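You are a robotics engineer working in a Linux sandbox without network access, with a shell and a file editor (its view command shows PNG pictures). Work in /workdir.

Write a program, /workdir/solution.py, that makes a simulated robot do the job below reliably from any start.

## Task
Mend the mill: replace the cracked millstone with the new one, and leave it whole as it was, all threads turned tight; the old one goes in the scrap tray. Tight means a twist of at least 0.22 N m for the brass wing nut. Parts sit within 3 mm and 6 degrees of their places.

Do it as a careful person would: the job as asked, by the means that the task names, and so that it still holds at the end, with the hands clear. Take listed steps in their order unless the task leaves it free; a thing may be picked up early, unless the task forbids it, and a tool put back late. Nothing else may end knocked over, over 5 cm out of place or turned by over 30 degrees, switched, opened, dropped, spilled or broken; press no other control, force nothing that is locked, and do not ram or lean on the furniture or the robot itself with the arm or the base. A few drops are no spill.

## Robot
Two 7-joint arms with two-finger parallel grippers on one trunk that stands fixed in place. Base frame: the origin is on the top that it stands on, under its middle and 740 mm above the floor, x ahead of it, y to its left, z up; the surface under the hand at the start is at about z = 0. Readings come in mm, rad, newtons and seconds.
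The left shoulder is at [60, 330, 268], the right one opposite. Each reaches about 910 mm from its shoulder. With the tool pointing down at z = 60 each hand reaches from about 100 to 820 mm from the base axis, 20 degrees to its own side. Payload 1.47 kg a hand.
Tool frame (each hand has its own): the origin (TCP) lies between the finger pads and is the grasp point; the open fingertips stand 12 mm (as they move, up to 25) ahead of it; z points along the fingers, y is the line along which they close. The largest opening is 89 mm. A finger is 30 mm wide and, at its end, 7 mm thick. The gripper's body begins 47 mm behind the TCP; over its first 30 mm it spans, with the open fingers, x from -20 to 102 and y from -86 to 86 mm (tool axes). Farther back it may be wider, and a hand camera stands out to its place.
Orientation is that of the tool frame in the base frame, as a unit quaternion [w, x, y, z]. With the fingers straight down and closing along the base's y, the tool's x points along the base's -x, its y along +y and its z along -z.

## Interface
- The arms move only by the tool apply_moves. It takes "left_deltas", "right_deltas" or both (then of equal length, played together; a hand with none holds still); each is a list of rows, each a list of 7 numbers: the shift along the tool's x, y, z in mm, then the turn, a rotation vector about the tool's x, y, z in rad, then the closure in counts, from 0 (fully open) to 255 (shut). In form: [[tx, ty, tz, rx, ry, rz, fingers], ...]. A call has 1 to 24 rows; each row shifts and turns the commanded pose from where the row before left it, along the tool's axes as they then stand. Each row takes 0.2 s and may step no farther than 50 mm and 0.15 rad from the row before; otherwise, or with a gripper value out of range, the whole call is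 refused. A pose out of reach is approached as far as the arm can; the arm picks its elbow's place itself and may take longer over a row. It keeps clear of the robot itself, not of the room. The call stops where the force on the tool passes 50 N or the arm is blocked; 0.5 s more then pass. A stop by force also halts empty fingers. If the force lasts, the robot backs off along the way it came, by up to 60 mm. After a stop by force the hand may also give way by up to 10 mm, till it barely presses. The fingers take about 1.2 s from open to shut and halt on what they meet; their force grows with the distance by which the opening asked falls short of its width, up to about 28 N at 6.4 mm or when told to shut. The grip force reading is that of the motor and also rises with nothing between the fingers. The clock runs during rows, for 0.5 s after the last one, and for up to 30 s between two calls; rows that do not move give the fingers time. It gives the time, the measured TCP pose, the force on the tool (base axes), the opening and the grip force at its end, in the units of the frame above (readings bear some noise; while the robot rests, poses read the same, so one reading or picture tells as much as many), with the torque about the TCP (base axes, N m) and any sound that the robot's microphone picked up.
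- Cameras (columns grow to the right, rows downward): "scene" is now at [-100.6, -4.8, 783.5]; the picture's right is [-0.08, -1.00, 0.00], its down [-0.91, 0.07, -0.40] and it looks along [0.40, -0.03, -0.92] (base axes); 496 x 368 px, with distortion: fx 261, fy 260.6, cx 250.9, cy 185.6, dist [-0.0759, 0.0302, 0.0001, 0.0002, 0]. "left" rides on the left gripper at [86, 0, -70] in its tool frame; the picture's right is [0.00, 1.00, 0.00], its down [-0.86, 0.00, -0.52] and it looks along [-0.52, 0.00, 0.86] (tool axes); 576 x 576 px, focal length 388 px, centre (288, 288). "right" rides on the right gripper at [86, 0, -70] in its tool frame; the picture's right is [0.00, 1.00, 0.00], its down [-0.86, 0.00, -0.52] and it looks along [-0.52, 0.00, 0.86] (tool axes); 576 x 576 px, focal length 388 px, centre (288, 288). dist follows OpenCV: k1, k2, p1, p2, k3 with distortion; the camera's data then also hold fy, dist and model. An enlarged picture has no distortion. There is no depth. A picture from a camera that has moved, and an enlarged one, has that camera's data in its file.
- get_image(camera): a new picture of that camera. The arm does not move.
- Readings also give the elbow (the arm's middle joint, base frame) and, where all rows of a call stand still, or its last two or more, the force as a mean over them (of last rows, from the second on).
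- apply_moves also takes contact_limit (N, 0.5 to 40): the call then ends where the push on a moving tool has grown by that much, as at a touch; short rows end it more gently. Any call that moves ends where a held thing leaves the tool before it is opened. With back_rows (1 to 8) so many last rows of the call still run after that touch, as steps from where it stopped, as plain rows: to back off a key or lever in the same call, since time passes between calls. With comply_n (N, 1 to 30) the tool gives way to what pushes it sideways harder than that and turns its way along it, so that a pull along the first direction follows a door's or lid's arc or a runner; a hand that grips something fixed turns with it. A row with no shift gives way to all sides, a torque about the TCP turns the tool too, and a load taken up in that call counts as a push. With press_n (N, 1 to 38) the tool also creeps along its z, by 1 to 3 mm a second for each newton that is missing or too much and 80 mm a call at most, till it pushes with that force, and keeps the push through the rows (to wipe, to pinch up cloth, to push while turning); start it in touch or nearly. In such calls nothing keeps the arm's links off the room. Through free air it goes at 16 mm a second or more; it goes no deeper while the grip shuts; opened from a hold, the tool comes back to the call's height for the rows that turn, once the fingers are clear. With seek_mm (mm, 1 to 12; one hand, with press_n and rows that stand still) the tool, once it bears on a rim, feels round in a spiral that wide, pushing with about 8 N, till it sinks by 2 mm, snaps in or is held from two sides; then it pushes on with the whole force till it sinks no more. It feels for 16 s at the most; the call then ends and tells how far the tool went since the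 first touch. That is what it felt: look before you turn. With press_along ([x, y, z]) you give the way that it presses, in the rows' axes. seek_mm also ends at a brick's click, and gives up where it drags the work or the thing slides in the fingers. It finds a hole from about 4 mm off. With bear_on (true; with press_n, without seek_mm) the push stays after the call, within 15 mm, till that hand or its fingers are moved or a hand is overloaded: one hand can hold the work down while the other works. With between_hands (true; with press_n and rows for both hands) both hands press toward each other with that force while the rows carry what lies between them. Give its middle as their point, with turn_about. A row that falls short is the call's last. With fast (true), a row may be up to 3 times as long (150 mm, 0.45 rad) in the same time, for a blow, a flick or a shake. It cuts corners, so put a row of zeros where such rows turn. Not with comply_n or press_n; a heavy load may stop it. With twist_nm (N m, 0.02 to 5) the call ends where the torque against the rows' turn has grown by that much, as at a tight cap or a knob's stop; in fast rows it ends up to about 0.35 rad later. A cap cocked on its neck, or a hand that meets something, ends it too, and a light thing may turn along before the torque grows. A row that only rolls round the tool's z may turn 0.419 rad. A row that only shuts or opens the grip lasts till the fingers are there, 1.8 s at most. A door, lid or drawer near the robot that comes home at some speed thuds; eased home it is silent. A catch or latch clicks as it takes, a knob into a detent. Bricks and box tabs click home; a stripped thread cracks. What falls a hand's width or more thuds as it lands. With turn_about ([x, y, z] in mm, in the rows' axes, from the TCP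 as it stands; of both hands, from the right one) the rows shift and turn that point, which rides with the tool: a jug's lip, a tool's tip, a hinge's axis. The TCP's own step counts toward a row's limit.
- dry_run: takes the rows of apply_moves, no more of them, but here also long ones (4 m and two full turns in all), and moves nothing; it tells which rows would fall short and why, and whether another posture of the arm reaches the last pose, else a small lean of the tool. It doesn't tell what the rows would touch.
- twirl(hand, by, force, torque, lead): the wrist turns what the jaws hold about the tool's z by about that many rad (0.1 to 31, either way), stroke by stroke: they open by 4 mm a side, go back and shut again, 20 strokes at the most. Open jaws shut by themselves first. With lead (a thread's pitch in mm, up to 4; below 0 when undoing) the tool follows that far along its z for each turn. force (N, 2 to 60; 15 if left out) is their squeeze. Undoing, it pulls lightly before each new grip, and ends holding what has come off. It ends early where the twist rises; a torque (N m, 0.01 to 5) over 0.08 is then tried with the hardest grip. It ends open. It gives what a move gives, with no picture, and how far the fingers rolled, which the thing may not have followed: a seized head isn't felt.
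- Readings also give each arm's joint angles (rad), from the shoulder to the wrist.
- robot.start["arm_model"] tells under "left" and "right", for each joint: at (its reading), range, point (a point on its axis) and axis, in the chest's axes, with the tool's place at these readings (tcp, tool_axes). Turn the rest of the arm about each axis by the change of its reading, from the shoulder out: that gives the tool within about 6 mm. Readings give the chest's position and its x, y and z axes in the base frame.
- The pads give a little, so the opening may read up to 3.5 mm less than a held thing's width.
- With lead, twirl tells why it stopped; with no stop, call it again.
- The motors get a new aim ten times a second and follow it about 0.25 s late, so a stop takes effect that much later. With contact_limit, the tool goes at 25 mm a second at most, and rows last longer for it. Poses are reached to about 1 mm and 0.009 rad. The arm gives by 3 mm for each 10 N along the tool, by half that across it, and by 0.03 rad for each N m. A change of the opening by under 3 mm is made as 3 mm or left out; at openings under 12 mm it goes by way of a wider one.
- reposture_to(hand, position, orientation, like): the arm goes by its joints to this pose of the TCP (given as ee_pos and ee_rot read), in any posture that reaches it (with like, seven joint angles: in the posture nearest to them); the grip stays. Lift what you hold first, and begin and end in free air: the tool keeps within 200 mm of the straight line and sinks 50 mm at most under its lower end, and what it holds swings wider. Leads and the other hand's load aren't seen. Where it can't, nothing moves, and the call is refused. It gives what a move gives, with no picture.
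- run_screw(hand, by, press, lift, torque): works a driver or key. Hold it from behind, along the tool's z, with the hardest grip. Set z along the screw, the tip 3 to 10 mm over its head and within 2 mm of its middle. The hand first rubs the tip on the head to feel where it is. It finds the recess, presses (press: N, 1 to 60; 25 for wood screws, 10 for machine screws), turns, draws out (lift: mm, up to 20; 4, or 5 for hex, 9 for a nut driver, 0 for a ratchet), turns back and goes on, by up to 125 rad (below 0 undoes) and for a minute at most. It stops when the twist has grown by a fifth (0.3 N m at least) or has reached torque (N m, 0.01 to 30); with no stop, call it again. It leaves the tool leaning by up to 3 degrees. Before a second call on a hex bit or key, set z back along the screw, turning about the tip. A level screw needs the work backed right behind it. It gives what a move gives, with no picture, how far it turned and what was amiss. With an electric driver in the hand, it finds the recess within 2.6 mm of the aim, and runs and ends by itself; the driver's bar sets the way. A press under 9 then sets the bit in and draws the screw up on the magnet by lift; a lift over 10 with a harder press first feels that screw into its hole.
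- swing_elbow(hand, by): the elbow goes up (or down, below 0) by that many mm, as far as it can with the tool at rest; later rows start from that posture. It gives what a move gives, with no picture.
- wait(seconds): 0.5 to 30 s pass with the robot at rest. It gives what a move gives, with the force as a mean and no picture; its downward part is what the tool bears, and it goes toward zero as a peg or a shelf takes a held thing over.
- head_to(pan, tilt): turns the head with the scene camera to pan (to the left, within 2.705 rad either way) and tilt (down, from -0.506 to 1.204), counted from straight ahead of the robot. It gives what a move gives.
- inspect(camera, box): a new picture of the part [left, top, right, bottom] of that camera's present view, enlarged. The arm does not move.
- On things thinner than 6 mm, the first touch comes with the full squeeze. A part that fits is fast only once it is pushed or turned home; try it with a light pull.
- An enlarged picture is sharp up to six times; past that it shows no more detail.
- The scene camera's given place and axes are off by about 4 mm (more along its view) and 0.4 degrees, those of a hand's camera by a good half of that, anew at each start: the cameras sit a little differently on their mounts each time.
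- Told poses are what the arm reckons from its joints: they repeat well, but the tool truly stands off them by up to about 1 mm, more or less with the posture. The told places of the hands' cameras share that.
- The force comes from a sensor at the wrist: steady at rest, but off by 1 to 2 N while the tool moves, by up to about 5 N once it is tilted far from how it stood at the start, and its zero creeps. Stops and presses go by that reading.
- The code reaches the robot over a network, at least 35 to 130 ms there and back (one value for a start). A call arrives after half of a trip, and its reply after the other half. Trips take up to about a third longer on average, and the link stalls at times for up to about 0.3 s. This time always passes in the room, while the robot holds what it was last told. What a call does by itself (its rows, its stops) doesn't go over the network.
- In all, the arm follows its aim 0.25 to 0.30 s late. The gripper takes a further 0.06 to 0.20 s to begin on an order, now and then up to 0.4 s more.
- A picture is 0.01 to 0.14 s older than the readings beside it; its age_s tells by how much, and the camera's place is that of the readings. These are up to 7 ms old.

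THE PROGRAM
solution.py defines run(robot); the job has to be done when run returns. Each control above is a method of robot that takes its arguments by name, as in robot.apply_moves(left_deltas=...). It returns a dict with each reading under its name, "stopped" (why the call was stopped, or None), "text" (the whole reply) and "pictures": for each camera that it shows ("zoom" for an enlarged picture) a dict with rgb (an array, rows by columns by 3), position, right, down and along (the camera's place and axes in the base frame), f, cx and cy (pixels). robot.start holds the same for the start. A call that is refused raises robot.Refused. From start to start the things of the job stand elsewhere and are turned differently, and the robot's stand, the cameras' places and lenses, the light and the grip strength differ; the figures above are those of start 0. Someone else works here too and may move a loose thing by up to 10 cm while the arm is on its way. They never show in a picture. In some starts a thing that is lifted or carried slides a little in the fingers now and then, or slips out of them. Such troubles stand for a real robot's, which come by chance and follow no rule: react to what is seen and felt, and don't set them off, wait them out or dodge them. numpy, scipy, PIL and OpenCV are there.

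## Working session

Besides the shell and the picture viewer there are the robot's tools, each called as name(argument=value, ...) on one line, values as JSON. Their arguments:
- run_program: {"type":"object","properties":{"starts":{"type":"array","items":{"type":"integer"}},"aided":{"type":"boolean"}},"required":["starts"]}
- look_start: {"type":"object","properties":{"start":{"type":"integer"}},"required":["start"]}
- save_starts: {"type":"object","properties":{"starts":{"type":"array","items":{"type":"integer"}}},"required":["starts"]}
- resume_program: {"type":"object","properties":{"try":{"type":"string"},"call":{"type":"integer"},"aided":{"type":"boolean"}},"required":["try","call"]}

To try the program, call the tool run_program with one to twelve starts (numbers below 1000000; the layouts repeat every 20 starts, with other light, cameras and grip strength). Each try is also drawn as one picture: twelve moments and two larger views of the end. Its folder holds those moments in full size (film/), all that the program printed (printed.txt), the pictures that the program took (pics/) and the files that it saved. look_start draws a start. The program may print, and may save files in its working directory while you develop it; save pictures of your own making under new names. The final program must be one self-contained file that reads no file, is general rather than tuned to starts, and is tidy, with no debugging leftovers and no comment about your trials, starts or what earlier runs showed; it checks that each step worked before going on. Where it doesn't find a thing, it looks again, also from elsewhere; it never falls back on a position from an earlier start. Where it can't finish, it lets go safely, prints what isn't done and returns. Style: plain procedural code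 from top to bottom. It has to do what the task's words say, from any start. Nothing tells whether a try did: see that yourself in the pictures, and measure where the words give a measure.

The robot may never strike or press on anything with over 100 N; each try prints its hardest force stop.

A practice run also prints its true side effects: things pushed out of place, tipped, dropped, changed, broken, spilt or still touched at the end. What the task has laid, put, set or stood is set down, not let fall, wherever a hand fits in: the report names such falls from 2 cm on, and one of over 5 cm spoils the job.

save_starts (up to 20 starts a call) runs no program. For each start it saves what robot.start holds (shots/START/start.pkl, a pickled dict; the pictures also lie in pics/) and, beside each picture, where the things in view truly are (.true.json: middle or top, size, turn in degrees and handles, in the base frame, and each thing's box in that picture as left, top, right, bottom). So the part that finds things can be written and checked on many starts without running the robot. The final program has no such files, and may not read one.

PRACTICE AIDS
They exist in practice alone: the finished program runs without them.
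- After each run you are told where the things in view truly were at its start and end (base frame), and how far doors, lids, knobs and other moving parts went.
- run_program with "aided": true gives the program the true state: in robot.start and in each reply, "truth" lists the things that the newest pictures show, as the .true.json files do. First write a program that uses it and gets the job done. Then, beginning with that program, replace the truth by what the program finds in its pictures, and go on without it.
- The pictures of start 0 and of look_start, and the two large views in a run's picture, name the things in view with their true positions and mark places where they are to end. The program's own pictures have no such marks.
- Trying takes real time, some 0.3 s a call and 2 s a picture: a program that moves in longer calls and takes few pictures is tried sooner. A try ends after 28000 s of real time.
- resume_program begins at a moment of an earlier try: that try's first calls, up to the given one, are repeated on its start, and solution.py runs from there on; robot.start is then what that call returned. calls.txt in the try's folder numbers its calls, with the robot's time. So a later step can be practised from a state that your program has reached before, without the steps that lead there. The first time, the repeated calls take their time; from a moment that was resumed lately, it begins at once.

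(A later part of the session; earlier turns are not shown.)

View /workdir/m1.png

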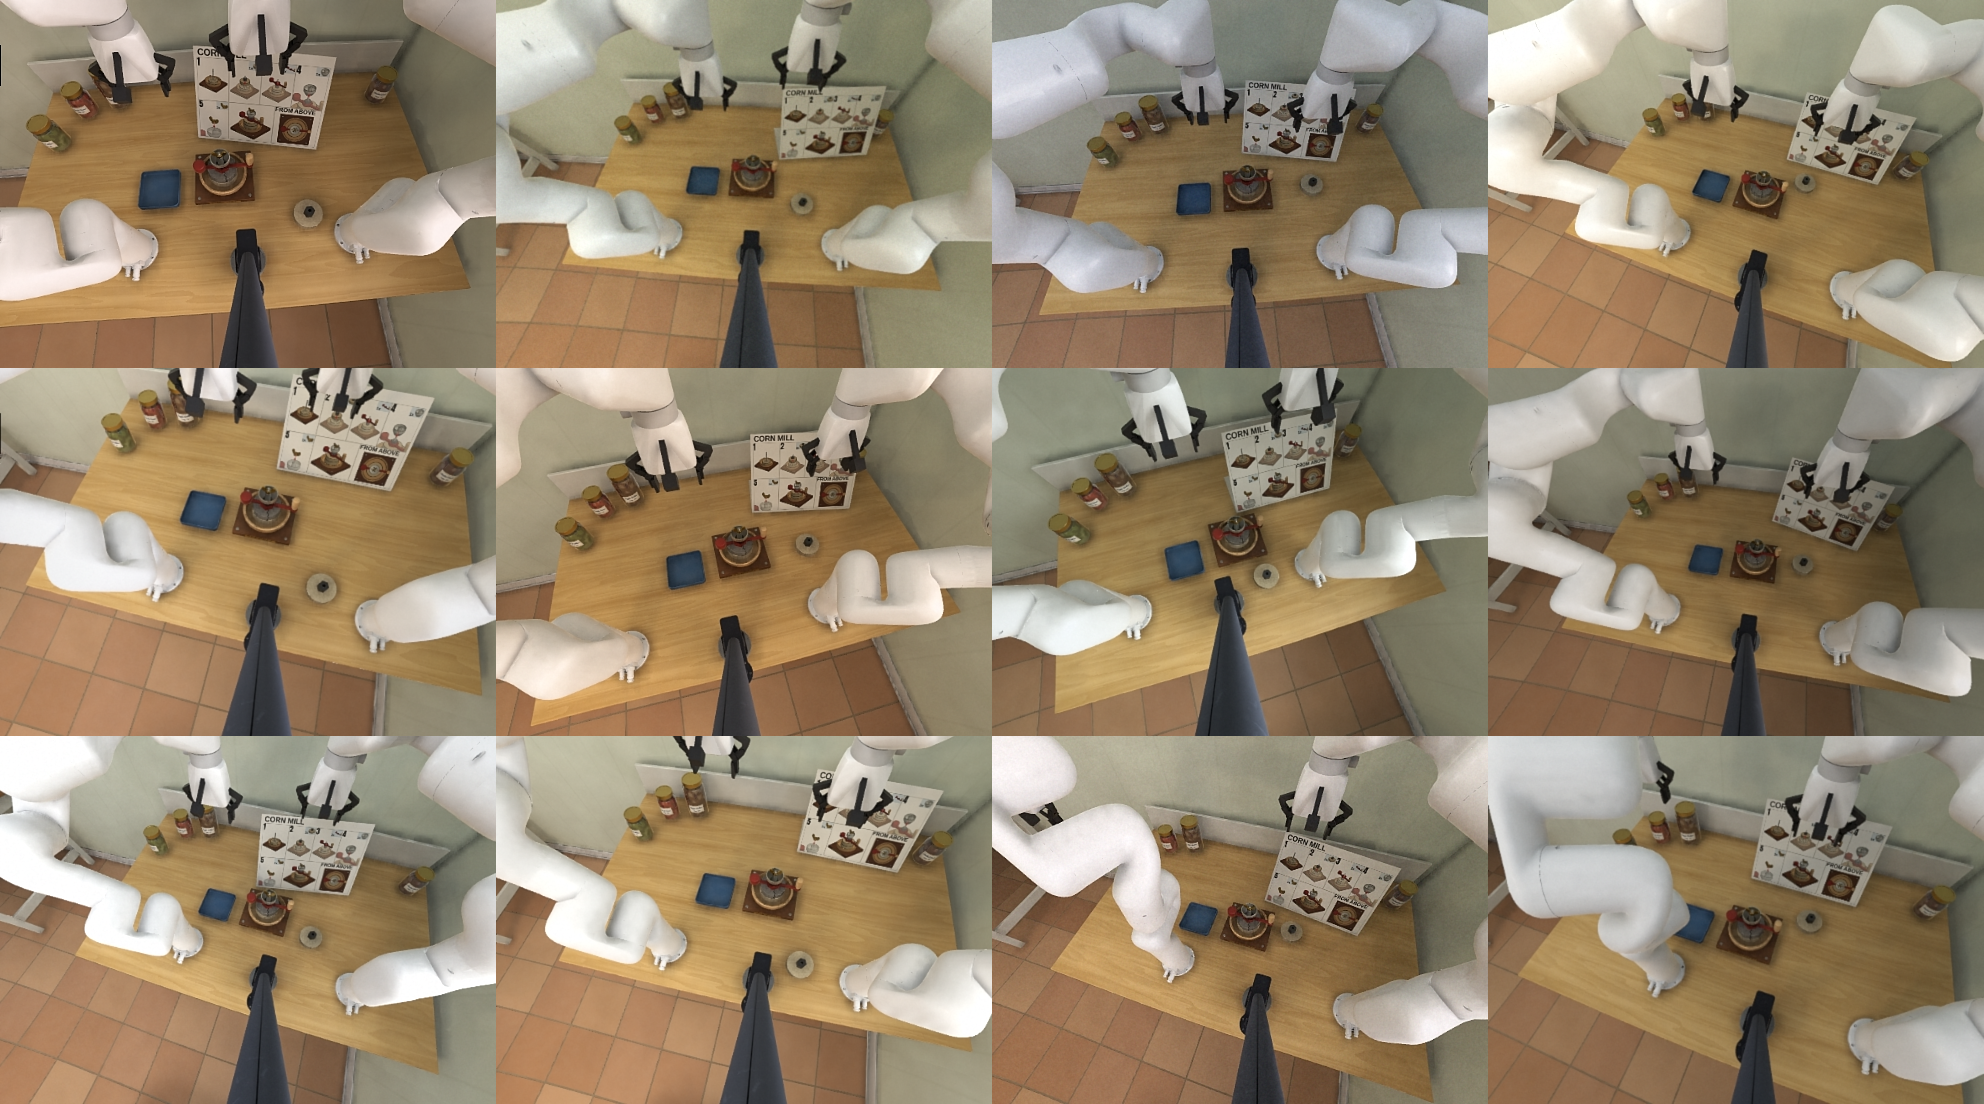

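View /workdir/m2.png

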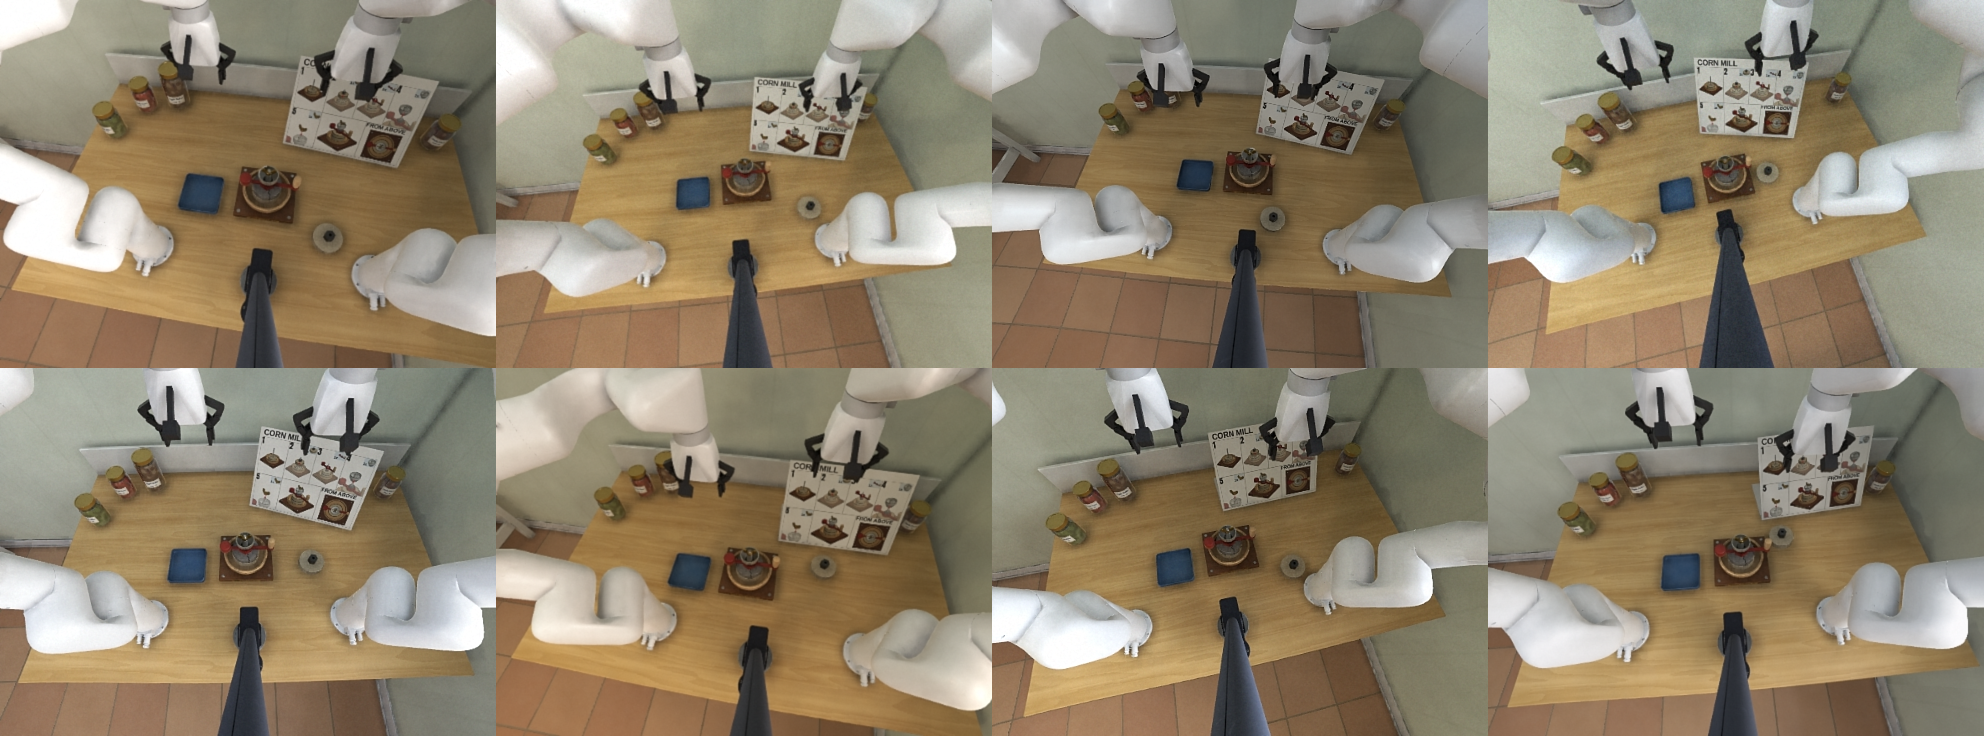

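```bash
cd /workdir; python3 -c "
import json,pickle
for i in range(10,20):
    d={}
    for c in ['scene','left','right']:
        t=json.load(open(f'shots/{i}/pics/000_{c}.true.json'))['things']
        for o in t:
            if 'centre' in o: d[o['name']]=o
    s=pickle.load(open(f'shots/{i}/start.pkl','rb'))
    f=lambda k:(d[k]['centre'][:2],d[k]['yaw']) if k in d else None
    print(i,'mill',f('mill hopper'),'cr',f('mill crank')[1],'new',f('new millstone'),'tray',f('scrap tray'),'leaf',f('corn mill leaflet'))
    print('     ',s['left_ee_pos'],s['right_ee_pos'],s['right_ee_rot'],s['right_joint angles'],s['left_joint angles'])
"
cat > solution.py <<'EOF'
import numpy as np, pickle
from scipy.spatial.transform import Rotation as Rot

def pose(r,h):
    q=r[h+'_ee_rot']
    return np.array(r[h+'_ee_pos'],float), Rot.from_quat([q[1],q[2],q[3],q[0]]).as_matrix()

def down(yaw=0,pitch=0):
    return (Rot.from_euler('z',yaw,degrees=True)*Rot.from_euler('y',180+pitch,degrees=True)).as_matrix()

def move(robot,r,h,p,R,g=0,**k):
    p0,R0=pose(r,h)
    rv=Rot.from_matrix(R0.T@R).as_rotvec()
    n=int(max(1,np.ceil(np.linalg.norm(p-p0)/40),np.ceil(np.linalg.norm(rv)/0.14)))
    rows=[]
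    for i in range(n):
        Ri=R0@Rot.from_rotvec(rv*i/n).as_matrix()
        rows.append(list(Ri.T@(p-p0)/n)+list(rv/n)+[g])
    for i in range(0,n,24):
        r=robot.apply_moves(**{h+'_deltas':rows[i:i+24]},**k)
    return r

def run(robot):
    r=robot.start
    print(r['truth'])
    print([m for m in dir(robot) if not m.startswith('_')])
    r=move(robot,r,'left',np.array([300,330,360.]),down())
    print(r['text'], r.keys(), r['pictures'].keys())
    r=move(robot,r,'right',np.array([300,-77,330.]),down(0,-25))
    z=robot.get_image(camera='right')
    print(z['text'])
    z=robot.inspect(camera='scene',box=[185,40,345,200])
    print(z['text'], {k:v for k,v in z['pictures']['zoom'].items() if k!='rgb'})
    r=move(robot,r,'right',np.array([280,60,230.]),down())
    z=robot.get_image(camera='right')
    r=move(robot,r,'right',np.array([200,60,190.]),down(0,-30))
    z=robot.get_image(camera='right')
    r=move(robot,r,'right',np.array([200,-194,200.]),down())
    r=move(robot,r,'right',np.array([130,-194,120.]),down())
    z=robot.get_image(camera='right')
    print(r['text'])
EOF
```

```text
10 mill ([280.0, 110.0], -90.0) cr -90.0 new ([302.0, -66.0], 86.0) tray None leaf ([492.0, -144.0], -98.0)
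      [224.3, 694.8, 420.3] [391.5, -7.7, 426.6] [0.0, 0.0, 1.0, 0.0] [0.688, 0.005, 0.084, 1.463, -0.002, 1.676, -2.37] [-1.672, -0.244, 0.433, 1.716, 0.103, 1.648, 1.899]
11 mill ([280.0, 110.0], -90.0) cr -90.0 new ([391.0, -77.0], 70.0) tray ([250.0, 320.0], -90.0) leaf ([617.0, -26.0], -90.0)
      [392.7, 439.3, 401.1] [391.3, -0.5, 391.4] [0.0, -0.001, 1.0, 0.0] [0.658, -0.014, 0.122, 1.588, 0.002, 1.566, -2.361] [-1.063, -0.487, 0.529, 1.925, 0.239, 1.642, 2.571]
12 mill ([280.0, 10.0], -90.0) cr -90.0 new ([156.0, -191.0], -54.0) tray ([250.0, 220.0], -90.0) leaf ([570.0, -246.0], -96.0)
      [416.4, 202.9, 346.9] [367.9, -134.5, 388.1] [0.001, 0.0, 1.0, 0.001] [1.012, -0.391, -0.342, 1.941, -0.127, 1.571, -2.445] [1.522, -0.611, -0.855, 2.014, -0.447, 1.56, -2.368]
13 mill ([330.0, -40.0], -90.0) cr -90.0 new ([190.0, -270.0], -7.0) tray ([300.0, 170.0], -90.0) leaf ([536.0, -301.0], -103.0)
      [372.2, 121.2, 381.5] [374.1, -271.7, 350.0] [0.0, -0.002, 1.0, 0.0] [1.272, -0.801, -0.689, 2.154, -0.476, 1.649, -2.433] [0.693, -0.332, -0.084, 1.934, -0.026, 1.538, -2.524]
14 mill ([330.0, 10.0], -90.0) cr -90.0 new ([142.0, -87.0], -26.0) tray ([300.0, 220.0], -90.0) leaf ([587.0, -232.0], -101.0)
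      [336.9, 198.7, 367.5] [379.1, -98.0, 373.2] [0.0, 0.0, 1.0, 0.0] [0.859, -0.278, -0.19, 1.906, -0.052, 1.51, -2.464] [1.005, -0.628, -0.375, 2.15, -0.218, 1.587, -2.45]
15 mill ([230.0, -40.0], -90.0) cr -90.0 new ([210.0, -203.0], 88.0) tray ([200.0, 170.0], -90.0) leaf ([506.0, -194.0], -107.0)
      [373.6, 117.6, 402.2] [329.4, -212.1, 412.5] [-0.001, 0.0, 1.0, 0.0] [1.131, -0.66, -0.429, 2.012, -0.26, 1.738, -2.403] [0.876, -0.314, -0.222, 1.852, -0.068, 1.597, -2.478]
16 mill ([280.0, 10.0], -90.0) cr -90.0 new ([256.0, -226.0], -9.0) tray None leaf ([551.0, -235.0], -108.0)
      [370.4, 127.8, 440.4] [347.6, -180.2, 429.8] [0.0, 0.0, 1.0, 0.001] [1.216, -0.543, -0.476, 1.883, -0.241, 1.744, -2.382] [1.091, -0.323, -0.389, 1.724, -0.122, 1.717, -2.438]
17 mill ([280.0, 60.0], -90.0) cr -90.0 new ([341.0, -200.0], 102.0) tray ([250.0, 270.0], -90.0) leaf ([532.0, -239.0], -90.0)
      [341.0, 192.9, 342.7] [371.6, -126.3, 413.1] [0.001, 0.001, 1.0, 0.0] [0.974, -0.337, -0.304, 1.829, -0.101, 1.632, -2.461] [1.194, -0.675, -0.506, 2.211, -0.307, 1.541, -2.347]
18 mill ([280.0, -40.0], -90.0) cr -90.0 new ([162.0, -253.0], 96.0) tray None leaf ([572.0, -250.0], -87.0)
      [380.7, 90.0, 428.7] [323.3, -221.4, 399.1] [0.0, 0.003, 1.0, 0.002] [1.112, -0.712, -0.424, 2.082, -0.274, 1.719, -2.395] [0.757, -0.208, -0.096, 1.681, -0.021, 1.667, -2.478]
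19 mill ([280.0, -40.0], -90.0) cr -90.0 new ([365.0, -197.0], 117.0) tray None leaf ([570.0, -334.0], -84.0)
      [379.5, 95.3, 436.5] [336.9, -199.7, 383.5] [0.0, -0.001, 1.0, 0.0] [1.117, -0.644, -0.436, 2.094, -0.257, 1.642, -2.402] [0.859, -0.218, -0.185, 1.663, -0.04, 1.689, -2.47]
```

run_program(starts=[0], aided=true)

```text
start 0: the program ran to its end; ended at 11 s after 11 calls; force stops 0; side effects: none; picture: runs/002_start0/film.png
truly, at the start (base frame, mm): new millstone middle [130.0, -194.0, 24.0], turned 179.0 degrees; mill crank middle [280.0, 55.0, 109.0], turned -90.0 degrees; mill hopper middle [280.0, 60.0, 124.0], turned -90.0 degrees; brass wing nut middle [280.0, 60.0, 155.0], turned -90.0 degrees; cracked millstone middle [280.0, 60.0, 80.0], turned -90.0 degrees; scrap tray top [250.0, 270.0, 4.0], turned -90.0 degrees; scrap tray middle [250.0, 270.0, 11.0], turned -90.0 degrees; corn mill leaflet middle [500.0, -77.0, 133.0], turned -101.0 degrees
truly, at the end (base frame, mm): new millstone middle [130.0, -194.0, 24.0], turned 179.0 degrees; mill crank middle [280.0, 55.0, 109.0], turned -90.0 degrees; mill hopper middle [280.0, 60.0, 124.0], turned -90.0 degrees; brass wing nut middle [280.0, 60.0, 155.0], turned -90.0 degrees; cracked millstone middle [280.0, 60.0, 80.0], turned -90.0 degrees; scrap tray top [250.0, 270.0, 4.0], turned -90.0 degrees; scrap tray middle [250.0, 270.0, 11.0], turned -90.0 degrees; corn mill leaflet middle [500.0, -77.0, 133.0], turned -101.0 degrees
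centre': [500.0, -77.0, 133.0], 'size': [420.0, 193.0, 265.0], 'yaw': -101.0, 'tilt': 0, 'foot_top_z': [0.0, 265.0]}]
['Refused', 'start']
clock: 1.6
left_ee_pos: [299.6, 330.0, 359.3]
left_ee_rot: [0.001, -0.001, 1.0, 0.0]
left_wrist_force: [0.4, 0.0, -0.1]
left_torque: [-0.01, 0.05, -0.01]
left_grip_width: 88.8
left_gripper_force: 0.0
left_joint angles: [1.021, -1.025, -0.504, 2.281, -0.44, 1.801, -2.506]
left_elbow: [-37.1, 536.2, 459.1]
right_ee_pos: [316.7, -46.9, 417.4]
right_ee_rot: [-0.001, -0.001, 1.0, -0.001]
right_wrist_force: [-0.1, 0.0, 0.0]
right_torque: [0.0, -0.01, 0.0]
right_grip_width: 88.8
right_gripper_force: 0.1
right_joint angles: [0.648, -0.283, 0.148, 1.782, 0.042, 1.641, -2.349]
right_elbow: [29.9, -343.0, 563.9]
left joints allow a turn about the tool's z of: [1.745, -6.283]
chest position: [0.0, 0.1, 268.0]
chest axes: [[1.0, 0.0001, 0.0], [-0.0001, 1.0, 0.0], [0.0, 0.0, 1.0]]
head pan, tilt: [-0.08, 1.157] dict_keys(['stopped', 'text', 'clock', 'left_ee_pos', 'left_ee_rot', 'left_wrist_force', 'left_torque', 'left_grip_width', 'left_gripper_force', 'left_joint angles', 'left_elbow', 'right_ee_pos', 'right_ee_rot', 'right_wrist_force', 'right_torque', 'right_grip_width', 'right_gripper_force', 'right_joint angles', 'right_elbow', "left joints allow a turn about the tool's z of", 'chest position', 'chest axes', 'head pan, tilt', 'truth', 'pictures']) dict_keys([])
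taken
2.24 times; it has an f, cx and cy of its own {'position': array([-100.7,   -4.8,  783.5]), 'right': array([-0.0801, -0.9968,  0.    ]), 'down': array([-0.9129,  0.0733, -0.4016]), 'along': array([ 0.4003, -0.0322, -0.9158]), 'f': 584.5, 'cx': 215.1, 'cy': 336.2, 'age_s': 0.118}
clock: 10.6
left_ee_pos: [300.2, 329.3, 359.5]
left_ee_rot: [0.0, 0.0, 1.0, 0.0]
left_wrist_force: [0.2, -0.1, -0.3]
left_torque: [0.01, 0.03, -0.01]
left_grip_width: 88.8
left_gripper_force: 0.1
left_joint angles: [1.023, -1.023, -0.504, 2.279, -0.438, 1.801, -2.506]
left_elbow: [-36.2, 536.1, 460.1]
right_ee_pos: [129.5, -194.4, 119.7]
right_ee_rot: [0.002, -0.001, 1.0, -0.005]
right_wrist_force: [0.0, 0.1, 0.2]
right_torque: [-0.01, -0.01, 0.0]
right_grip_width: 88.8
right_gripper_force: 0.0
right_joint angles: [1.74, -1.574, -0.74, 3.129, -0.742, 1.592, -1.41]
right_elbow: [144.1, -613.1, 306.1]
right joints allow a turn about the tool's z of: [0.175, -0.524]
chest position: [0.0, 0.1, 268.0]
chest axes: [[1.0, 0.0, 0.0], [0.0, 1.0, 0.0], [0.0, 0.0, 1.0]]
head pan, tilt: [-0.08, 1.157]
```

```bash
cd /workdir; ls -R runs/002_start0; cat runs/002_start0/calls.txt | cut -c1-200; python3 -c "
from PIL import Image
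import glob
fs=sorted(glob.glob('runs/002_start0/pics/*.png'))
for f in fs: print(f,Image.open(f).size)
"
```

```text
runs/002_start0:
calls.txt
film
film.png
pics
printed.txt
solution.py

runs/002_start0/film:
00_0s.png
01_0s.png
02_0s.png
03_6s.png
04_6s.png
05_6s.png
06_6s.png
07_6s.png
08_6s.png
09_11s.png
10_11s.png
11_11s.png

runs/002_start0/pics:
000_left.json
000_left.png
000_right.json
000_right.png
000_scene.json
000_scene.png
003_right.json
003_right.png
004_zoom.json
004_zoom.png
006_right.json
006_right.png
009_right.json
009_right.png
012_right.json
012_right.png
1 1.6 s apply_moves
2 3.0 s apply_moves
3 3.0 s get_image
4 3.1 s inspect
5 4.8 s apply_moves
6 4.9 s get_image
7 6.3 s apply_moves
8 6.4 s get_image
9 8.4 s apply_moves
10 10.6 s apply_moves
11 10.6 s get_image
runs/002_start0/pics/000_left.png (576, 576)
runs/002_start0/pics/000_right.png (576, 576)
runs/002_start0/pics/000_scene.png (496, 368)
runs/002_start0/pics/003_right.png (576, 576)
runs/002_start0/pics/004_zoom.png (496, 369)
runs/002_start0/pics/006_right.png (576, 576)
runs/002_start0/pics/009_right.png (576, 576)
runs/002_start0/pics/012_right.png (576, 576)
```

```bash
cd /workdir; cat > mont.py <<'EOF'
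import sys
from PIL import Image, ImageDraw
def mont(fs,out,cols=3,size=None):
    ims=[Image.open(f).convert('RGB') for f in fs]
    if size: ims=[i.resize((size,int(size*i.size[1]/i.size[0])),Image.LANCZOS) for i in ims]
    w=max(i.size[0] for i in ims);h=max(i.size[1] for i in ims)
    W=Image.new('RGB',(w*min(cols,len(ims)),h*((len(ims)+cols-1)//cols)))
    for k,i in enumerate(ims):
        ImageDraw.Draw(i).text((3,3),'/'.join(fs[k].split('/')[-3:]).replace('pics/',''),fill=(0,255,0))
        W.paste(i,((k%cols)*w,(k//cols)*h))
    W.save(out)
if __name__=='__main__':
    mont(sys.argv[3:],'m.png',int(sys.argv[1]),int(sys.argv[2]) or None)
EOF
python3 mont.py 2 800 runs/002_start0/pics/0{03,06,09,12}_right.png
```

```text
(no output)
```

View /workdir/m.png

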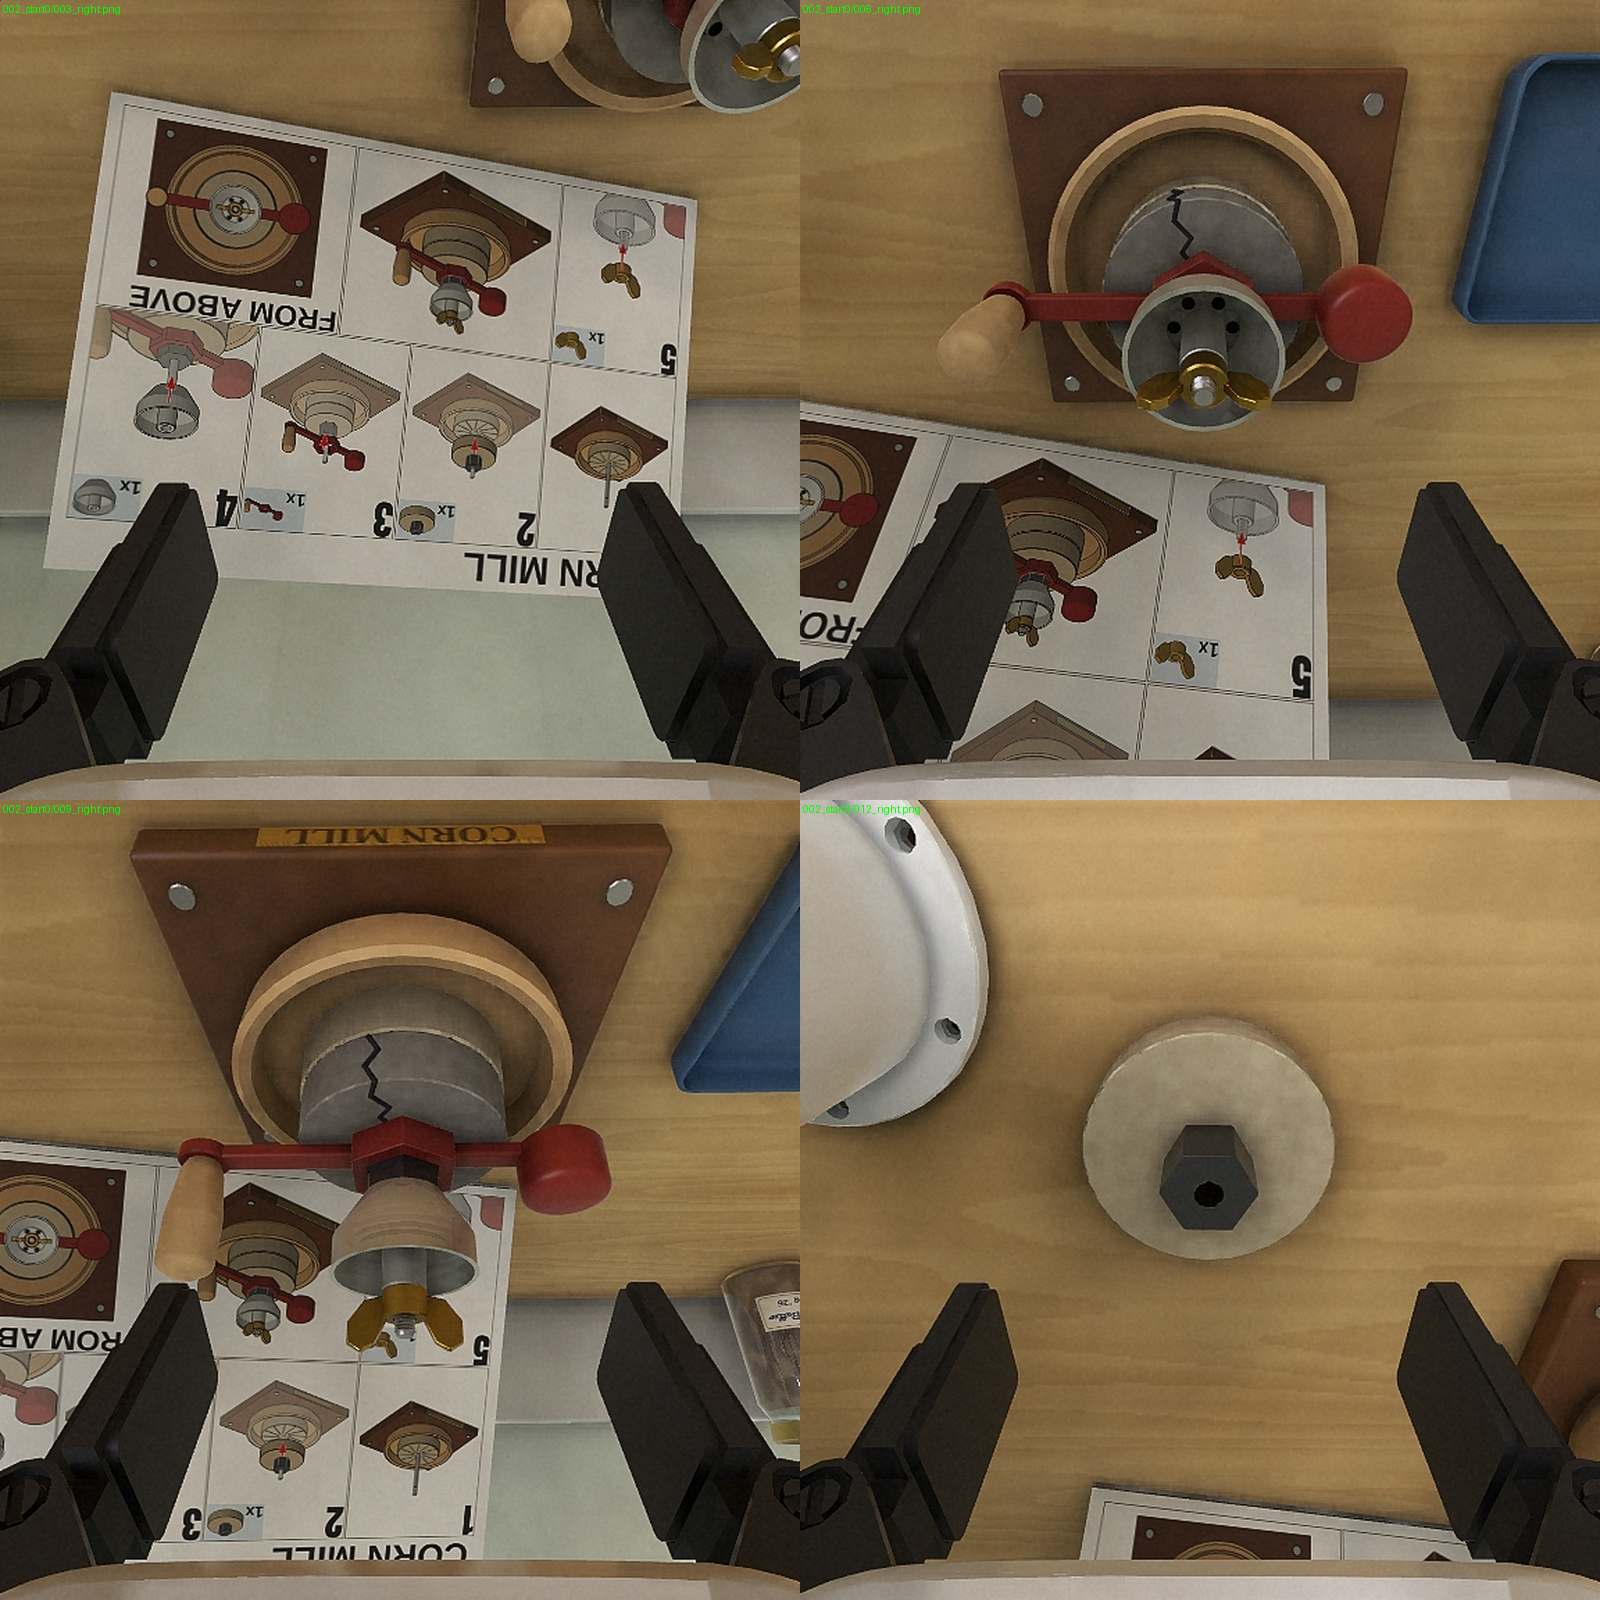

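```bash
cd /workdir; cat > dev.py <<'EOF'
import numpy as np, pickle
from scipy.spatial.transform import Rotation as Rot
np.set_printoptions(precision=2,suppress=True,linewidth=200)
S={}
def pose(h):
    r=S['r'];q=r[h+'_ee_rot']
    return np.array(r[h+'_ee_pos'],float), Rot.from_quat([q[1],q[2],q[3],q[0]]).as_matrix()
def down(yaw=0,pitch=0):
    return (Rot.from_euler('z',yaw,degrees=True)*Rot.from_euler('y',180+pitch,degrees=True)).as_matrix()
def tr(n):
    for o in S['r'].get('truth',[]):
        if n in o['name'] and 'centre' in o: return (o['centre'],o['yaw'],o['tilt'])
def st(tag,h='right',n=None):
    r=S['r'];p,R=pose(h)
    print(tag,'t',r['clock'],p,'yaw %.1f'%np.degrees(np.arctan2(-R[1,0],-R[0,0])),'z',R[:2,2]*57.3,'F',r[h+'_wrist_force'],'T',r[h+'_torque'],'w',r[h+'_grip_width'],'gf',r[h+'_gripper_force'],'j7',r[h+'_joint angles'][6],r['stopped'] or '',[l for l in r['text'].split('\n') if not l.startswith(('left','right','chest','head','clock'))], tr(n) if n else '')
def call(name,**k):
    r=getattr(S['robot'],name)(**k)
    if 'clock' in r: S['r']=r
    elif 'truth' in r: S['r']['truth']=r['truth']
    return r
def rows(h,rs,**k):
    for i in range(0,len(rs),24):
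        r=call('apply_moves',**{h+'_deltas':[list(map(float,x)) for x in rs[i:i+24]]},**k)
        if r['stopped']: break
    return r
def move(h,p,R,g=0,step=40,**k):
    p=np.array(p,float)
    p0,R0=pose(h)
    rv=Rot.from_matrix(R0.T@R).as_rotvec()
    n=int(max(1,np.ceil(np.linalg.norm(p-p0)/step),np.ceil(np.linalg.norm(rv)/0.14)))
    rs=[]
    for i in range(n):
        Ri=R0@Rot.from_rotvec(rv*i/n).as_matrix()
        rs.append(list(Ri.T@(p-p0)/n)+list(rv/n)+[g])
    return rows(h,rs,**k)
def grip(h,g): return rows(h,[[0]*6+[g]]*2)
def pic(h): return call('get_image',camera=h)
def zoom(h,box): return call('inspect',camera=h,box=box)
def init(robot):
    S['robot']=robot;S['r']=robot.start
EOF
cat dev.py - > solution.py <<'EOF'
def run(robot):
    init(robot);h='right'
    move('left',[300,400,360.],down())
    move(h,[280,60,260],down(-45)); st('a')
    for i in range(3):
        rows(h,[[0]*7]); st('zero')
    call('wait',seconds=2); st('wait')
    for i in range(3):
        rows(h,[[1,0,0,0,0,0,0]]); st('x1')
    for i in range(3):
        rows(h,[[0.3,0,0,0,0,0,0]]); st('x.3')
    for g in (50,100,150,200,230,255,0):
        grip(h,g); st('g%d'%g)
    move(h,[235,60,185],down(0,-35)); st('b'); r=pic(h); print(r.keys())
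    zoom(h,[188,200,388,400])
    move(h,[280,60,200],down(0)); st('c'); pic(h)
    zoom(h,[188,200,388,400])
    move(h,[280,60,200],down(90)); st('d'); pic(h);print(S['r']['text'])
    move(h,[280,60,200],down(0)); 
    move(h,[280,60,200],down(-90)); st('e'); pic(h);print(S['r']['text'])
    zoom(h,[188,200,388,400])
    move(h,[280,60,200],down(-170)); st('e'); pic(h);print(S['r']['text'])
EOF
```

```text
(no output)
```

run_program(starts=[0], aided=true)

```text
start 0: the program ran to its end; ended at 42 s after 33 calls; force stops 0; side effects: none; picture: runs/003_start0/film.png
truly, at the start (base frame, mm): new millstone middle [130.0, -194.0, 24.0], turned 179.0 degrees; mill crank middle [280.0, 55.0, 109.0], turned -90.0 degrees; mill hopper middle [280.0, 60.0, 124.0], turned -90.0 degrees; brass wing nut middle [280.0, 60.0, 155.0], turned -90.0 degrees; cracked millstone middle [280.0, 60.0, 80.0], turned -90.0 degrees; scrap tray top [250.0, 270.0, 4.0], turned -90.0 degrees; scrap tray middle [250.0, 270.0, 11.0], turned -90.0 degrees; corn mill leaflet middle [500.0, -77.0, 133.0], turned -101.0 degrees
truly, at the end (base frame, mm): new millstone middle [130.0, -194.0, 24.0], turned 179.0 degrees; mill crank middle [280.0, 55.0, 109.0], turned -90.0 degrees; mill hopper middle [280.0, 60.0, 124.0], turned -90.0 degrees; brass wing nut middle [280.0, 60.0, 155.0], turned -90.0 degrees; cracked millstone middle [280.0, 60.0, 80.0], turned -90.0 degrees; scrap tray top [250.0, 270.0, 4.0], turned -90.0 degrees; corn mill leaflet middle [500.0, -77.0, 133.0], turned -101.0 degrees; scrap tray middle [250.0, 270.0, 11.0], turned -90.0 degrees; canning jar middle [470.0, 660.0, 63.0], turned -104.0 degrees; canning jar middle [650.0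, 460.0, 84.0], turned -76.0 degrees
ft_grip_width: 88.8
left_gripper_force: 0.0
left_joint angles: [0.969, -1.11, -0.581, 2.243, -0.545, 1.885, -2.641]
left_elbow: [-54.1, 547.0, 438.0]
right_ee_pos: [279.7, 59.3, 199.5]
right_ee_rot: [0.001, 0.708, -0.706, 0.001]
right_wrist_force: [0.2, -0.2, 0.1]
right_torque: [0.02, 0.02, -0.01]
right_grip_width: 88.8
right_gripper_force: 0.0
right_joint angles: [2.714, -0.768, -1.389, 2.117, -0.787, 1.302, -3.058]
right_elbow: [259.9, -364.2, 485.0]
right joints allow a turn about the tool's z of: [6.283, -0.175]
chest position: [0.0, 0.1, 268.0]
chest axes: [[1.0, 0.0, 0.0], [0.0, 1.0, 0.0], [0.0, 0.0, 1.0]]
head pan, tilt: [-0.08, 1.157]
e t 39.2 [280.4  60.1 199.8] yaw -90.2 z [-0.16  0.  ] F [0.0, 0.0, 0.2] T [-0.01, -0.01, 0.0] w 88.8 gf 0.0 j7 -0.419  [] 
clock: 39.2
left_ee_pos: [299.9, 399.3, 360.0]
left_ee_rot: [0.0, -0.001, 1.0, 0.001]
left_wrist_force: [0.6, -0.1, 0.0]
left_torque: [0.0, 0.08, 0.0]
left_grip_width: 88.8
left_gripper_force: 0.0
left_joint angles: [0.969, -1.11, -0.581, 2.243, -0.545, 1.885, -2.641]
left_elbow: [-54.0, 546.0, 438.0]
right_ee_pos: [280.4, 60.1, 199.8]
right_ee_rot: [-0.001, 0.708, 0.706, -0.001]
right_wrist_force: [0.0, 0.0, 0.2]
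right_torque: [-0.01, -0.01, 0.0]
right_grip_width: 88.8
right_gripper_force: 0.0
right_joint angles: [2.276, -0.112, -1.192, 2.169, -0.12, 1.016, -0.419]
right_elbow: [106.0, -309.0, 561.1]
right joints allow a turn about the tool's z of: [3.491, -3.316]
chest position: [0.0, 0.1, 268.0]
chest axes: [[1.0, 0.0, 0.0], [0.0, 1.0, 0.0], [0.0, 0.0, 1.0]]
head pan, tilt: [-0.08, 1.157]
e t 41.9 [281.   59.8 200. ] yaw -169.8 z [0.32 0.26] F [0.1, -0.1, 0.2] T [0.01, 0.02, 0.0] w 88.8 gf 0.0 j7 0.951  [] 
clock: 41.9
left_ee_pos: [299.9, 399.3, 360.0]
left_ee_rot: [0.0, -0.001, 1.0, 0.001]
left_wrist_force: [0.8, -0.2, 0.0]
left_torque: [0.03, 0.12, 0.0]
left_grip_width: 88.8
left_gripper_force: 0.1
left_joint angles: [0.969, -1.11, -0.581, 2.243, -0.545, 1.885, -2.641]
left_elbow: [-54.0, 546.0, 438.0]
right_ee_pos: [281.0, 59.8, 200.0]
right_ee_rot: [-0.002, 0.996, 0.089, 0.003]
right_wrist_force: [0.1, -0.1, 0.2]
right_torque: [0.01, 0.02, 0.0]
right_grip_width: 88.8
right_gripper_force: 0.0
right_joint angles: [2.103, -0.089, -1.026, 2.178, -0.096, 1.005, 0.951]
right_elbow: [97.9, -305.8, 561.9]
right joints allow a turn about the tool's z of: [2.094, -4.712]
chest position: [0.0, 0.1, 268.0]
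chest axes: [[1.0, 0.0, 0.0], [0.0, 1.0, 0.0], [0.0, 0.0, 1.0]]
head pan, tilt: [-0.08, 1.157]
```

```bash
cd /workdir; grep -v -E '^(left|right|chest|head|clock)' runs/003_start0/printed.txt; ls runs/003_start0/pics/*.png; python3 mont.py 3 0 $(ls runs/003_start0/pics/*.png | grep -v 000_ | head -6)
```

```text
a t 3.8 [279.4  60.5 260. ] yaw -44.9 z [ 0.11 -0.04] F [-0.2, -0.2, 0.0] T [0.03, -0.05, 0.0] w 88.8 gf 0.1 j7 -1.33  [] 
zero t 4.6 [279.5  60.  260.3] yaw -44.8 z [0.15 0.06] F [-0.2, -0.1, -0.1] T [0.02, -0.03, 0.01] w 88.8 gf 0.1 j7 -1.333  [] 
zero t 5.4 [279.5  60.1 260.3] yaw -44.8 z [0.15 0.06] F [-0.2, -0.2, -0.1] T [0.03, -0.04, 0.0] w 88.8 gf 0.2 j7 -1.333  [] 
zero t 6.2 [279.5  60.1 260.3] yaw -44.8 z [0.15 0.06] F [-0.2, 0.0, -0.1] T [0.0, -0.03, 0.0] w 88.8 gf 0.0 j7 -1.333  [] 
wait t 8.7 [279.5  60.1 260.3] yaw -44.8 z [0.15 0.06] F [0.0, -0.1, 0.0] T [0.02, -0.01, 0.01] w 88.8 gf 0.1 j7 -1.333  [] 
x1 t 9.6 [279.7  60.8 260.2] yaw -44.8 z [0.15 0.06] F [-0.2, 0.0, 0.0] T [0.0, -0.04, 0.01] w 88.8 gf 0.1 j7 -1.332  [] 
x1 t 10.3 [278.8  61.3 260.1] yaw -44.8 z [0.15 0.06] F [-0.1, 0.1, 0.0] T [-0.01, -0.02, 0.0] w 88.8 gf 0.0 j7 -1.33  [] 
x1 t 11.2 [277.8  62.4 260.2] yaw -44.8 z [0.15 0.06] F [0.0, 0.1, 0.0] T [-0.02, -0.01, 0.01] w 88.8 gf 0.0 j7 -1.326  [] 
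x.3 t 12.0 [277.9  62.2 260.3] yaw -44.8 z [0.15 0.06] F [0.1, 0.1, -0.1] T [-0.02, 0.01, 0.01] w 88.8 gf 0.0 j7 -1.326  [] 
x.3 t 12.8 [277.9  62.2 260.2] yaw -44.8 z [0.15 0.06] F [0.0, 0.1, -0.1] T [-0.02, 0.0, 0.0] w 88.8 gf 0.0 j7 -1.326  [] 
x.3 t 13.6 [277.9  62.2 260.2] yaw -44.8 z [0.15 0.06] F [-0.1, 0.2, -0.1] T [-0.04, -0.02, 0.0] w 88.8 gf 0.1 j7 -1.326  [] 
g50 t 15.0 [278.   62.5 260.2] yaw -45.0 z [0.15 0.06] F [-0.1, 0.0, 0.1] T [0.0, -0.02, 0.01] w 72.0 gf 0.1 j7 -1.321  [] 
g100 t 16.4 [278.   62.5 260.2] yaw -45.0 z [0.15 0.06] F [0.1, -0.1, 0.0] T [0.02, 0.01, 0.01] w 54.0 gf 0.0 j7 -1.321  [] 
g150 t 17.8 [278.   62.5 260.2] yaw -45.0 z [0.15 0.06] F [-0.1, -0.1, -0.1] T [0.02, -0.02, 0.0] w 36.8 gf 0.1 j7 -1.321  [] 
g200 t 19.2 [278.1  62.5 260.2] yaw -45.0 z [0.15 0.06] F [0.0, -0.1, 0.0] T [0.01, 0.0, 0.0] w 18.8 gf 0.0 j7 -1.321  [] 
g230 t 20.6 [278.   62.5 260.1] yaw -45.0 z [0.15 0.06] F [0.1, -0.1, 0.0] T [0.02, 0.0, 0.0] w 7.9 gf 0.0 j7 -1.321  [] 
g255 t 22.2 [278.1  62.5 260.1] yaw -45.0 z [0.15 0.06] F [0.1, -0.1, 0.0] T [0.01, 0.01, 0.0] w 0.0 gf 22.7 j7 -1.321  [] 
g0 t 24.4 [277.   62.8 260.9] yaw -45.0 z [0.15 0.06] F [0.0, 0.0, 0.1] T [0.0, 0.0, 0.0] w 88.8 gf 0.1 j7 -1.319  [] 
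b t 26.6 [234.9  60.1 184.7] yaw -0.0 z [32.7   0.11] F [0.2, -0.3, -0.1] T [0.03, 0.03, 0.02] w 88.8 gf 0.0 j7 -1.307  [] 
dict_keys(['stopped', 'text', 'taken', 'truth', 'pictures'])
c t 28.4 [280.2  60.8 199.8] yaw -0.0 z [0.23 0.23] F [0.1, 0.0, 0.0] T [0.0, 0.0, 0.0] w 88.8 gf 0.0 j7 -2.096  [] 
d t 33.1 [279.7  59.3 199.5] yaw 90.2 z [ 0.   -0.16] F [0.2, -0.2, 0.1] T [0.02, 0.02, -0.01] w 88.8 gf 0.0 j7 -3.058  [] 
e t 39.2 [280.4  60.1 199.8] yaw -90.2 z [-0.16  0.  ] F [0.0, 0.0, 0.2] T [-0.01, -0.01, 0.0] w 88.8 gf 0.0 j7 -0.419  [] 
e t 41.9 [281.   59.8 200. ] yaw -169.8 z [0.32 0.26] F [0.1, -0.1, 0.2] T [0.01, 0.02, 0.0] w 88.8 gf 0.0 j7 0.951  [] 
runs/003_start0/pics/000_left.png
runs/003_start0/pics/000_right.png
runs/003_start0/pics/000_scene.png
runs/003_start0/pics/025_right.png
runs/003_start0/pics/026_zoom.png
runs/003_start0/pics/029_right.png
runs/003_start0/pics/030_zoom.png
runs/003_start0/pics/032_right.png
runs/003_start0/pics/036_right.png
runs/003_start0/pics/037_zoom.png
runs/003_start0/pics/040_right.png
```

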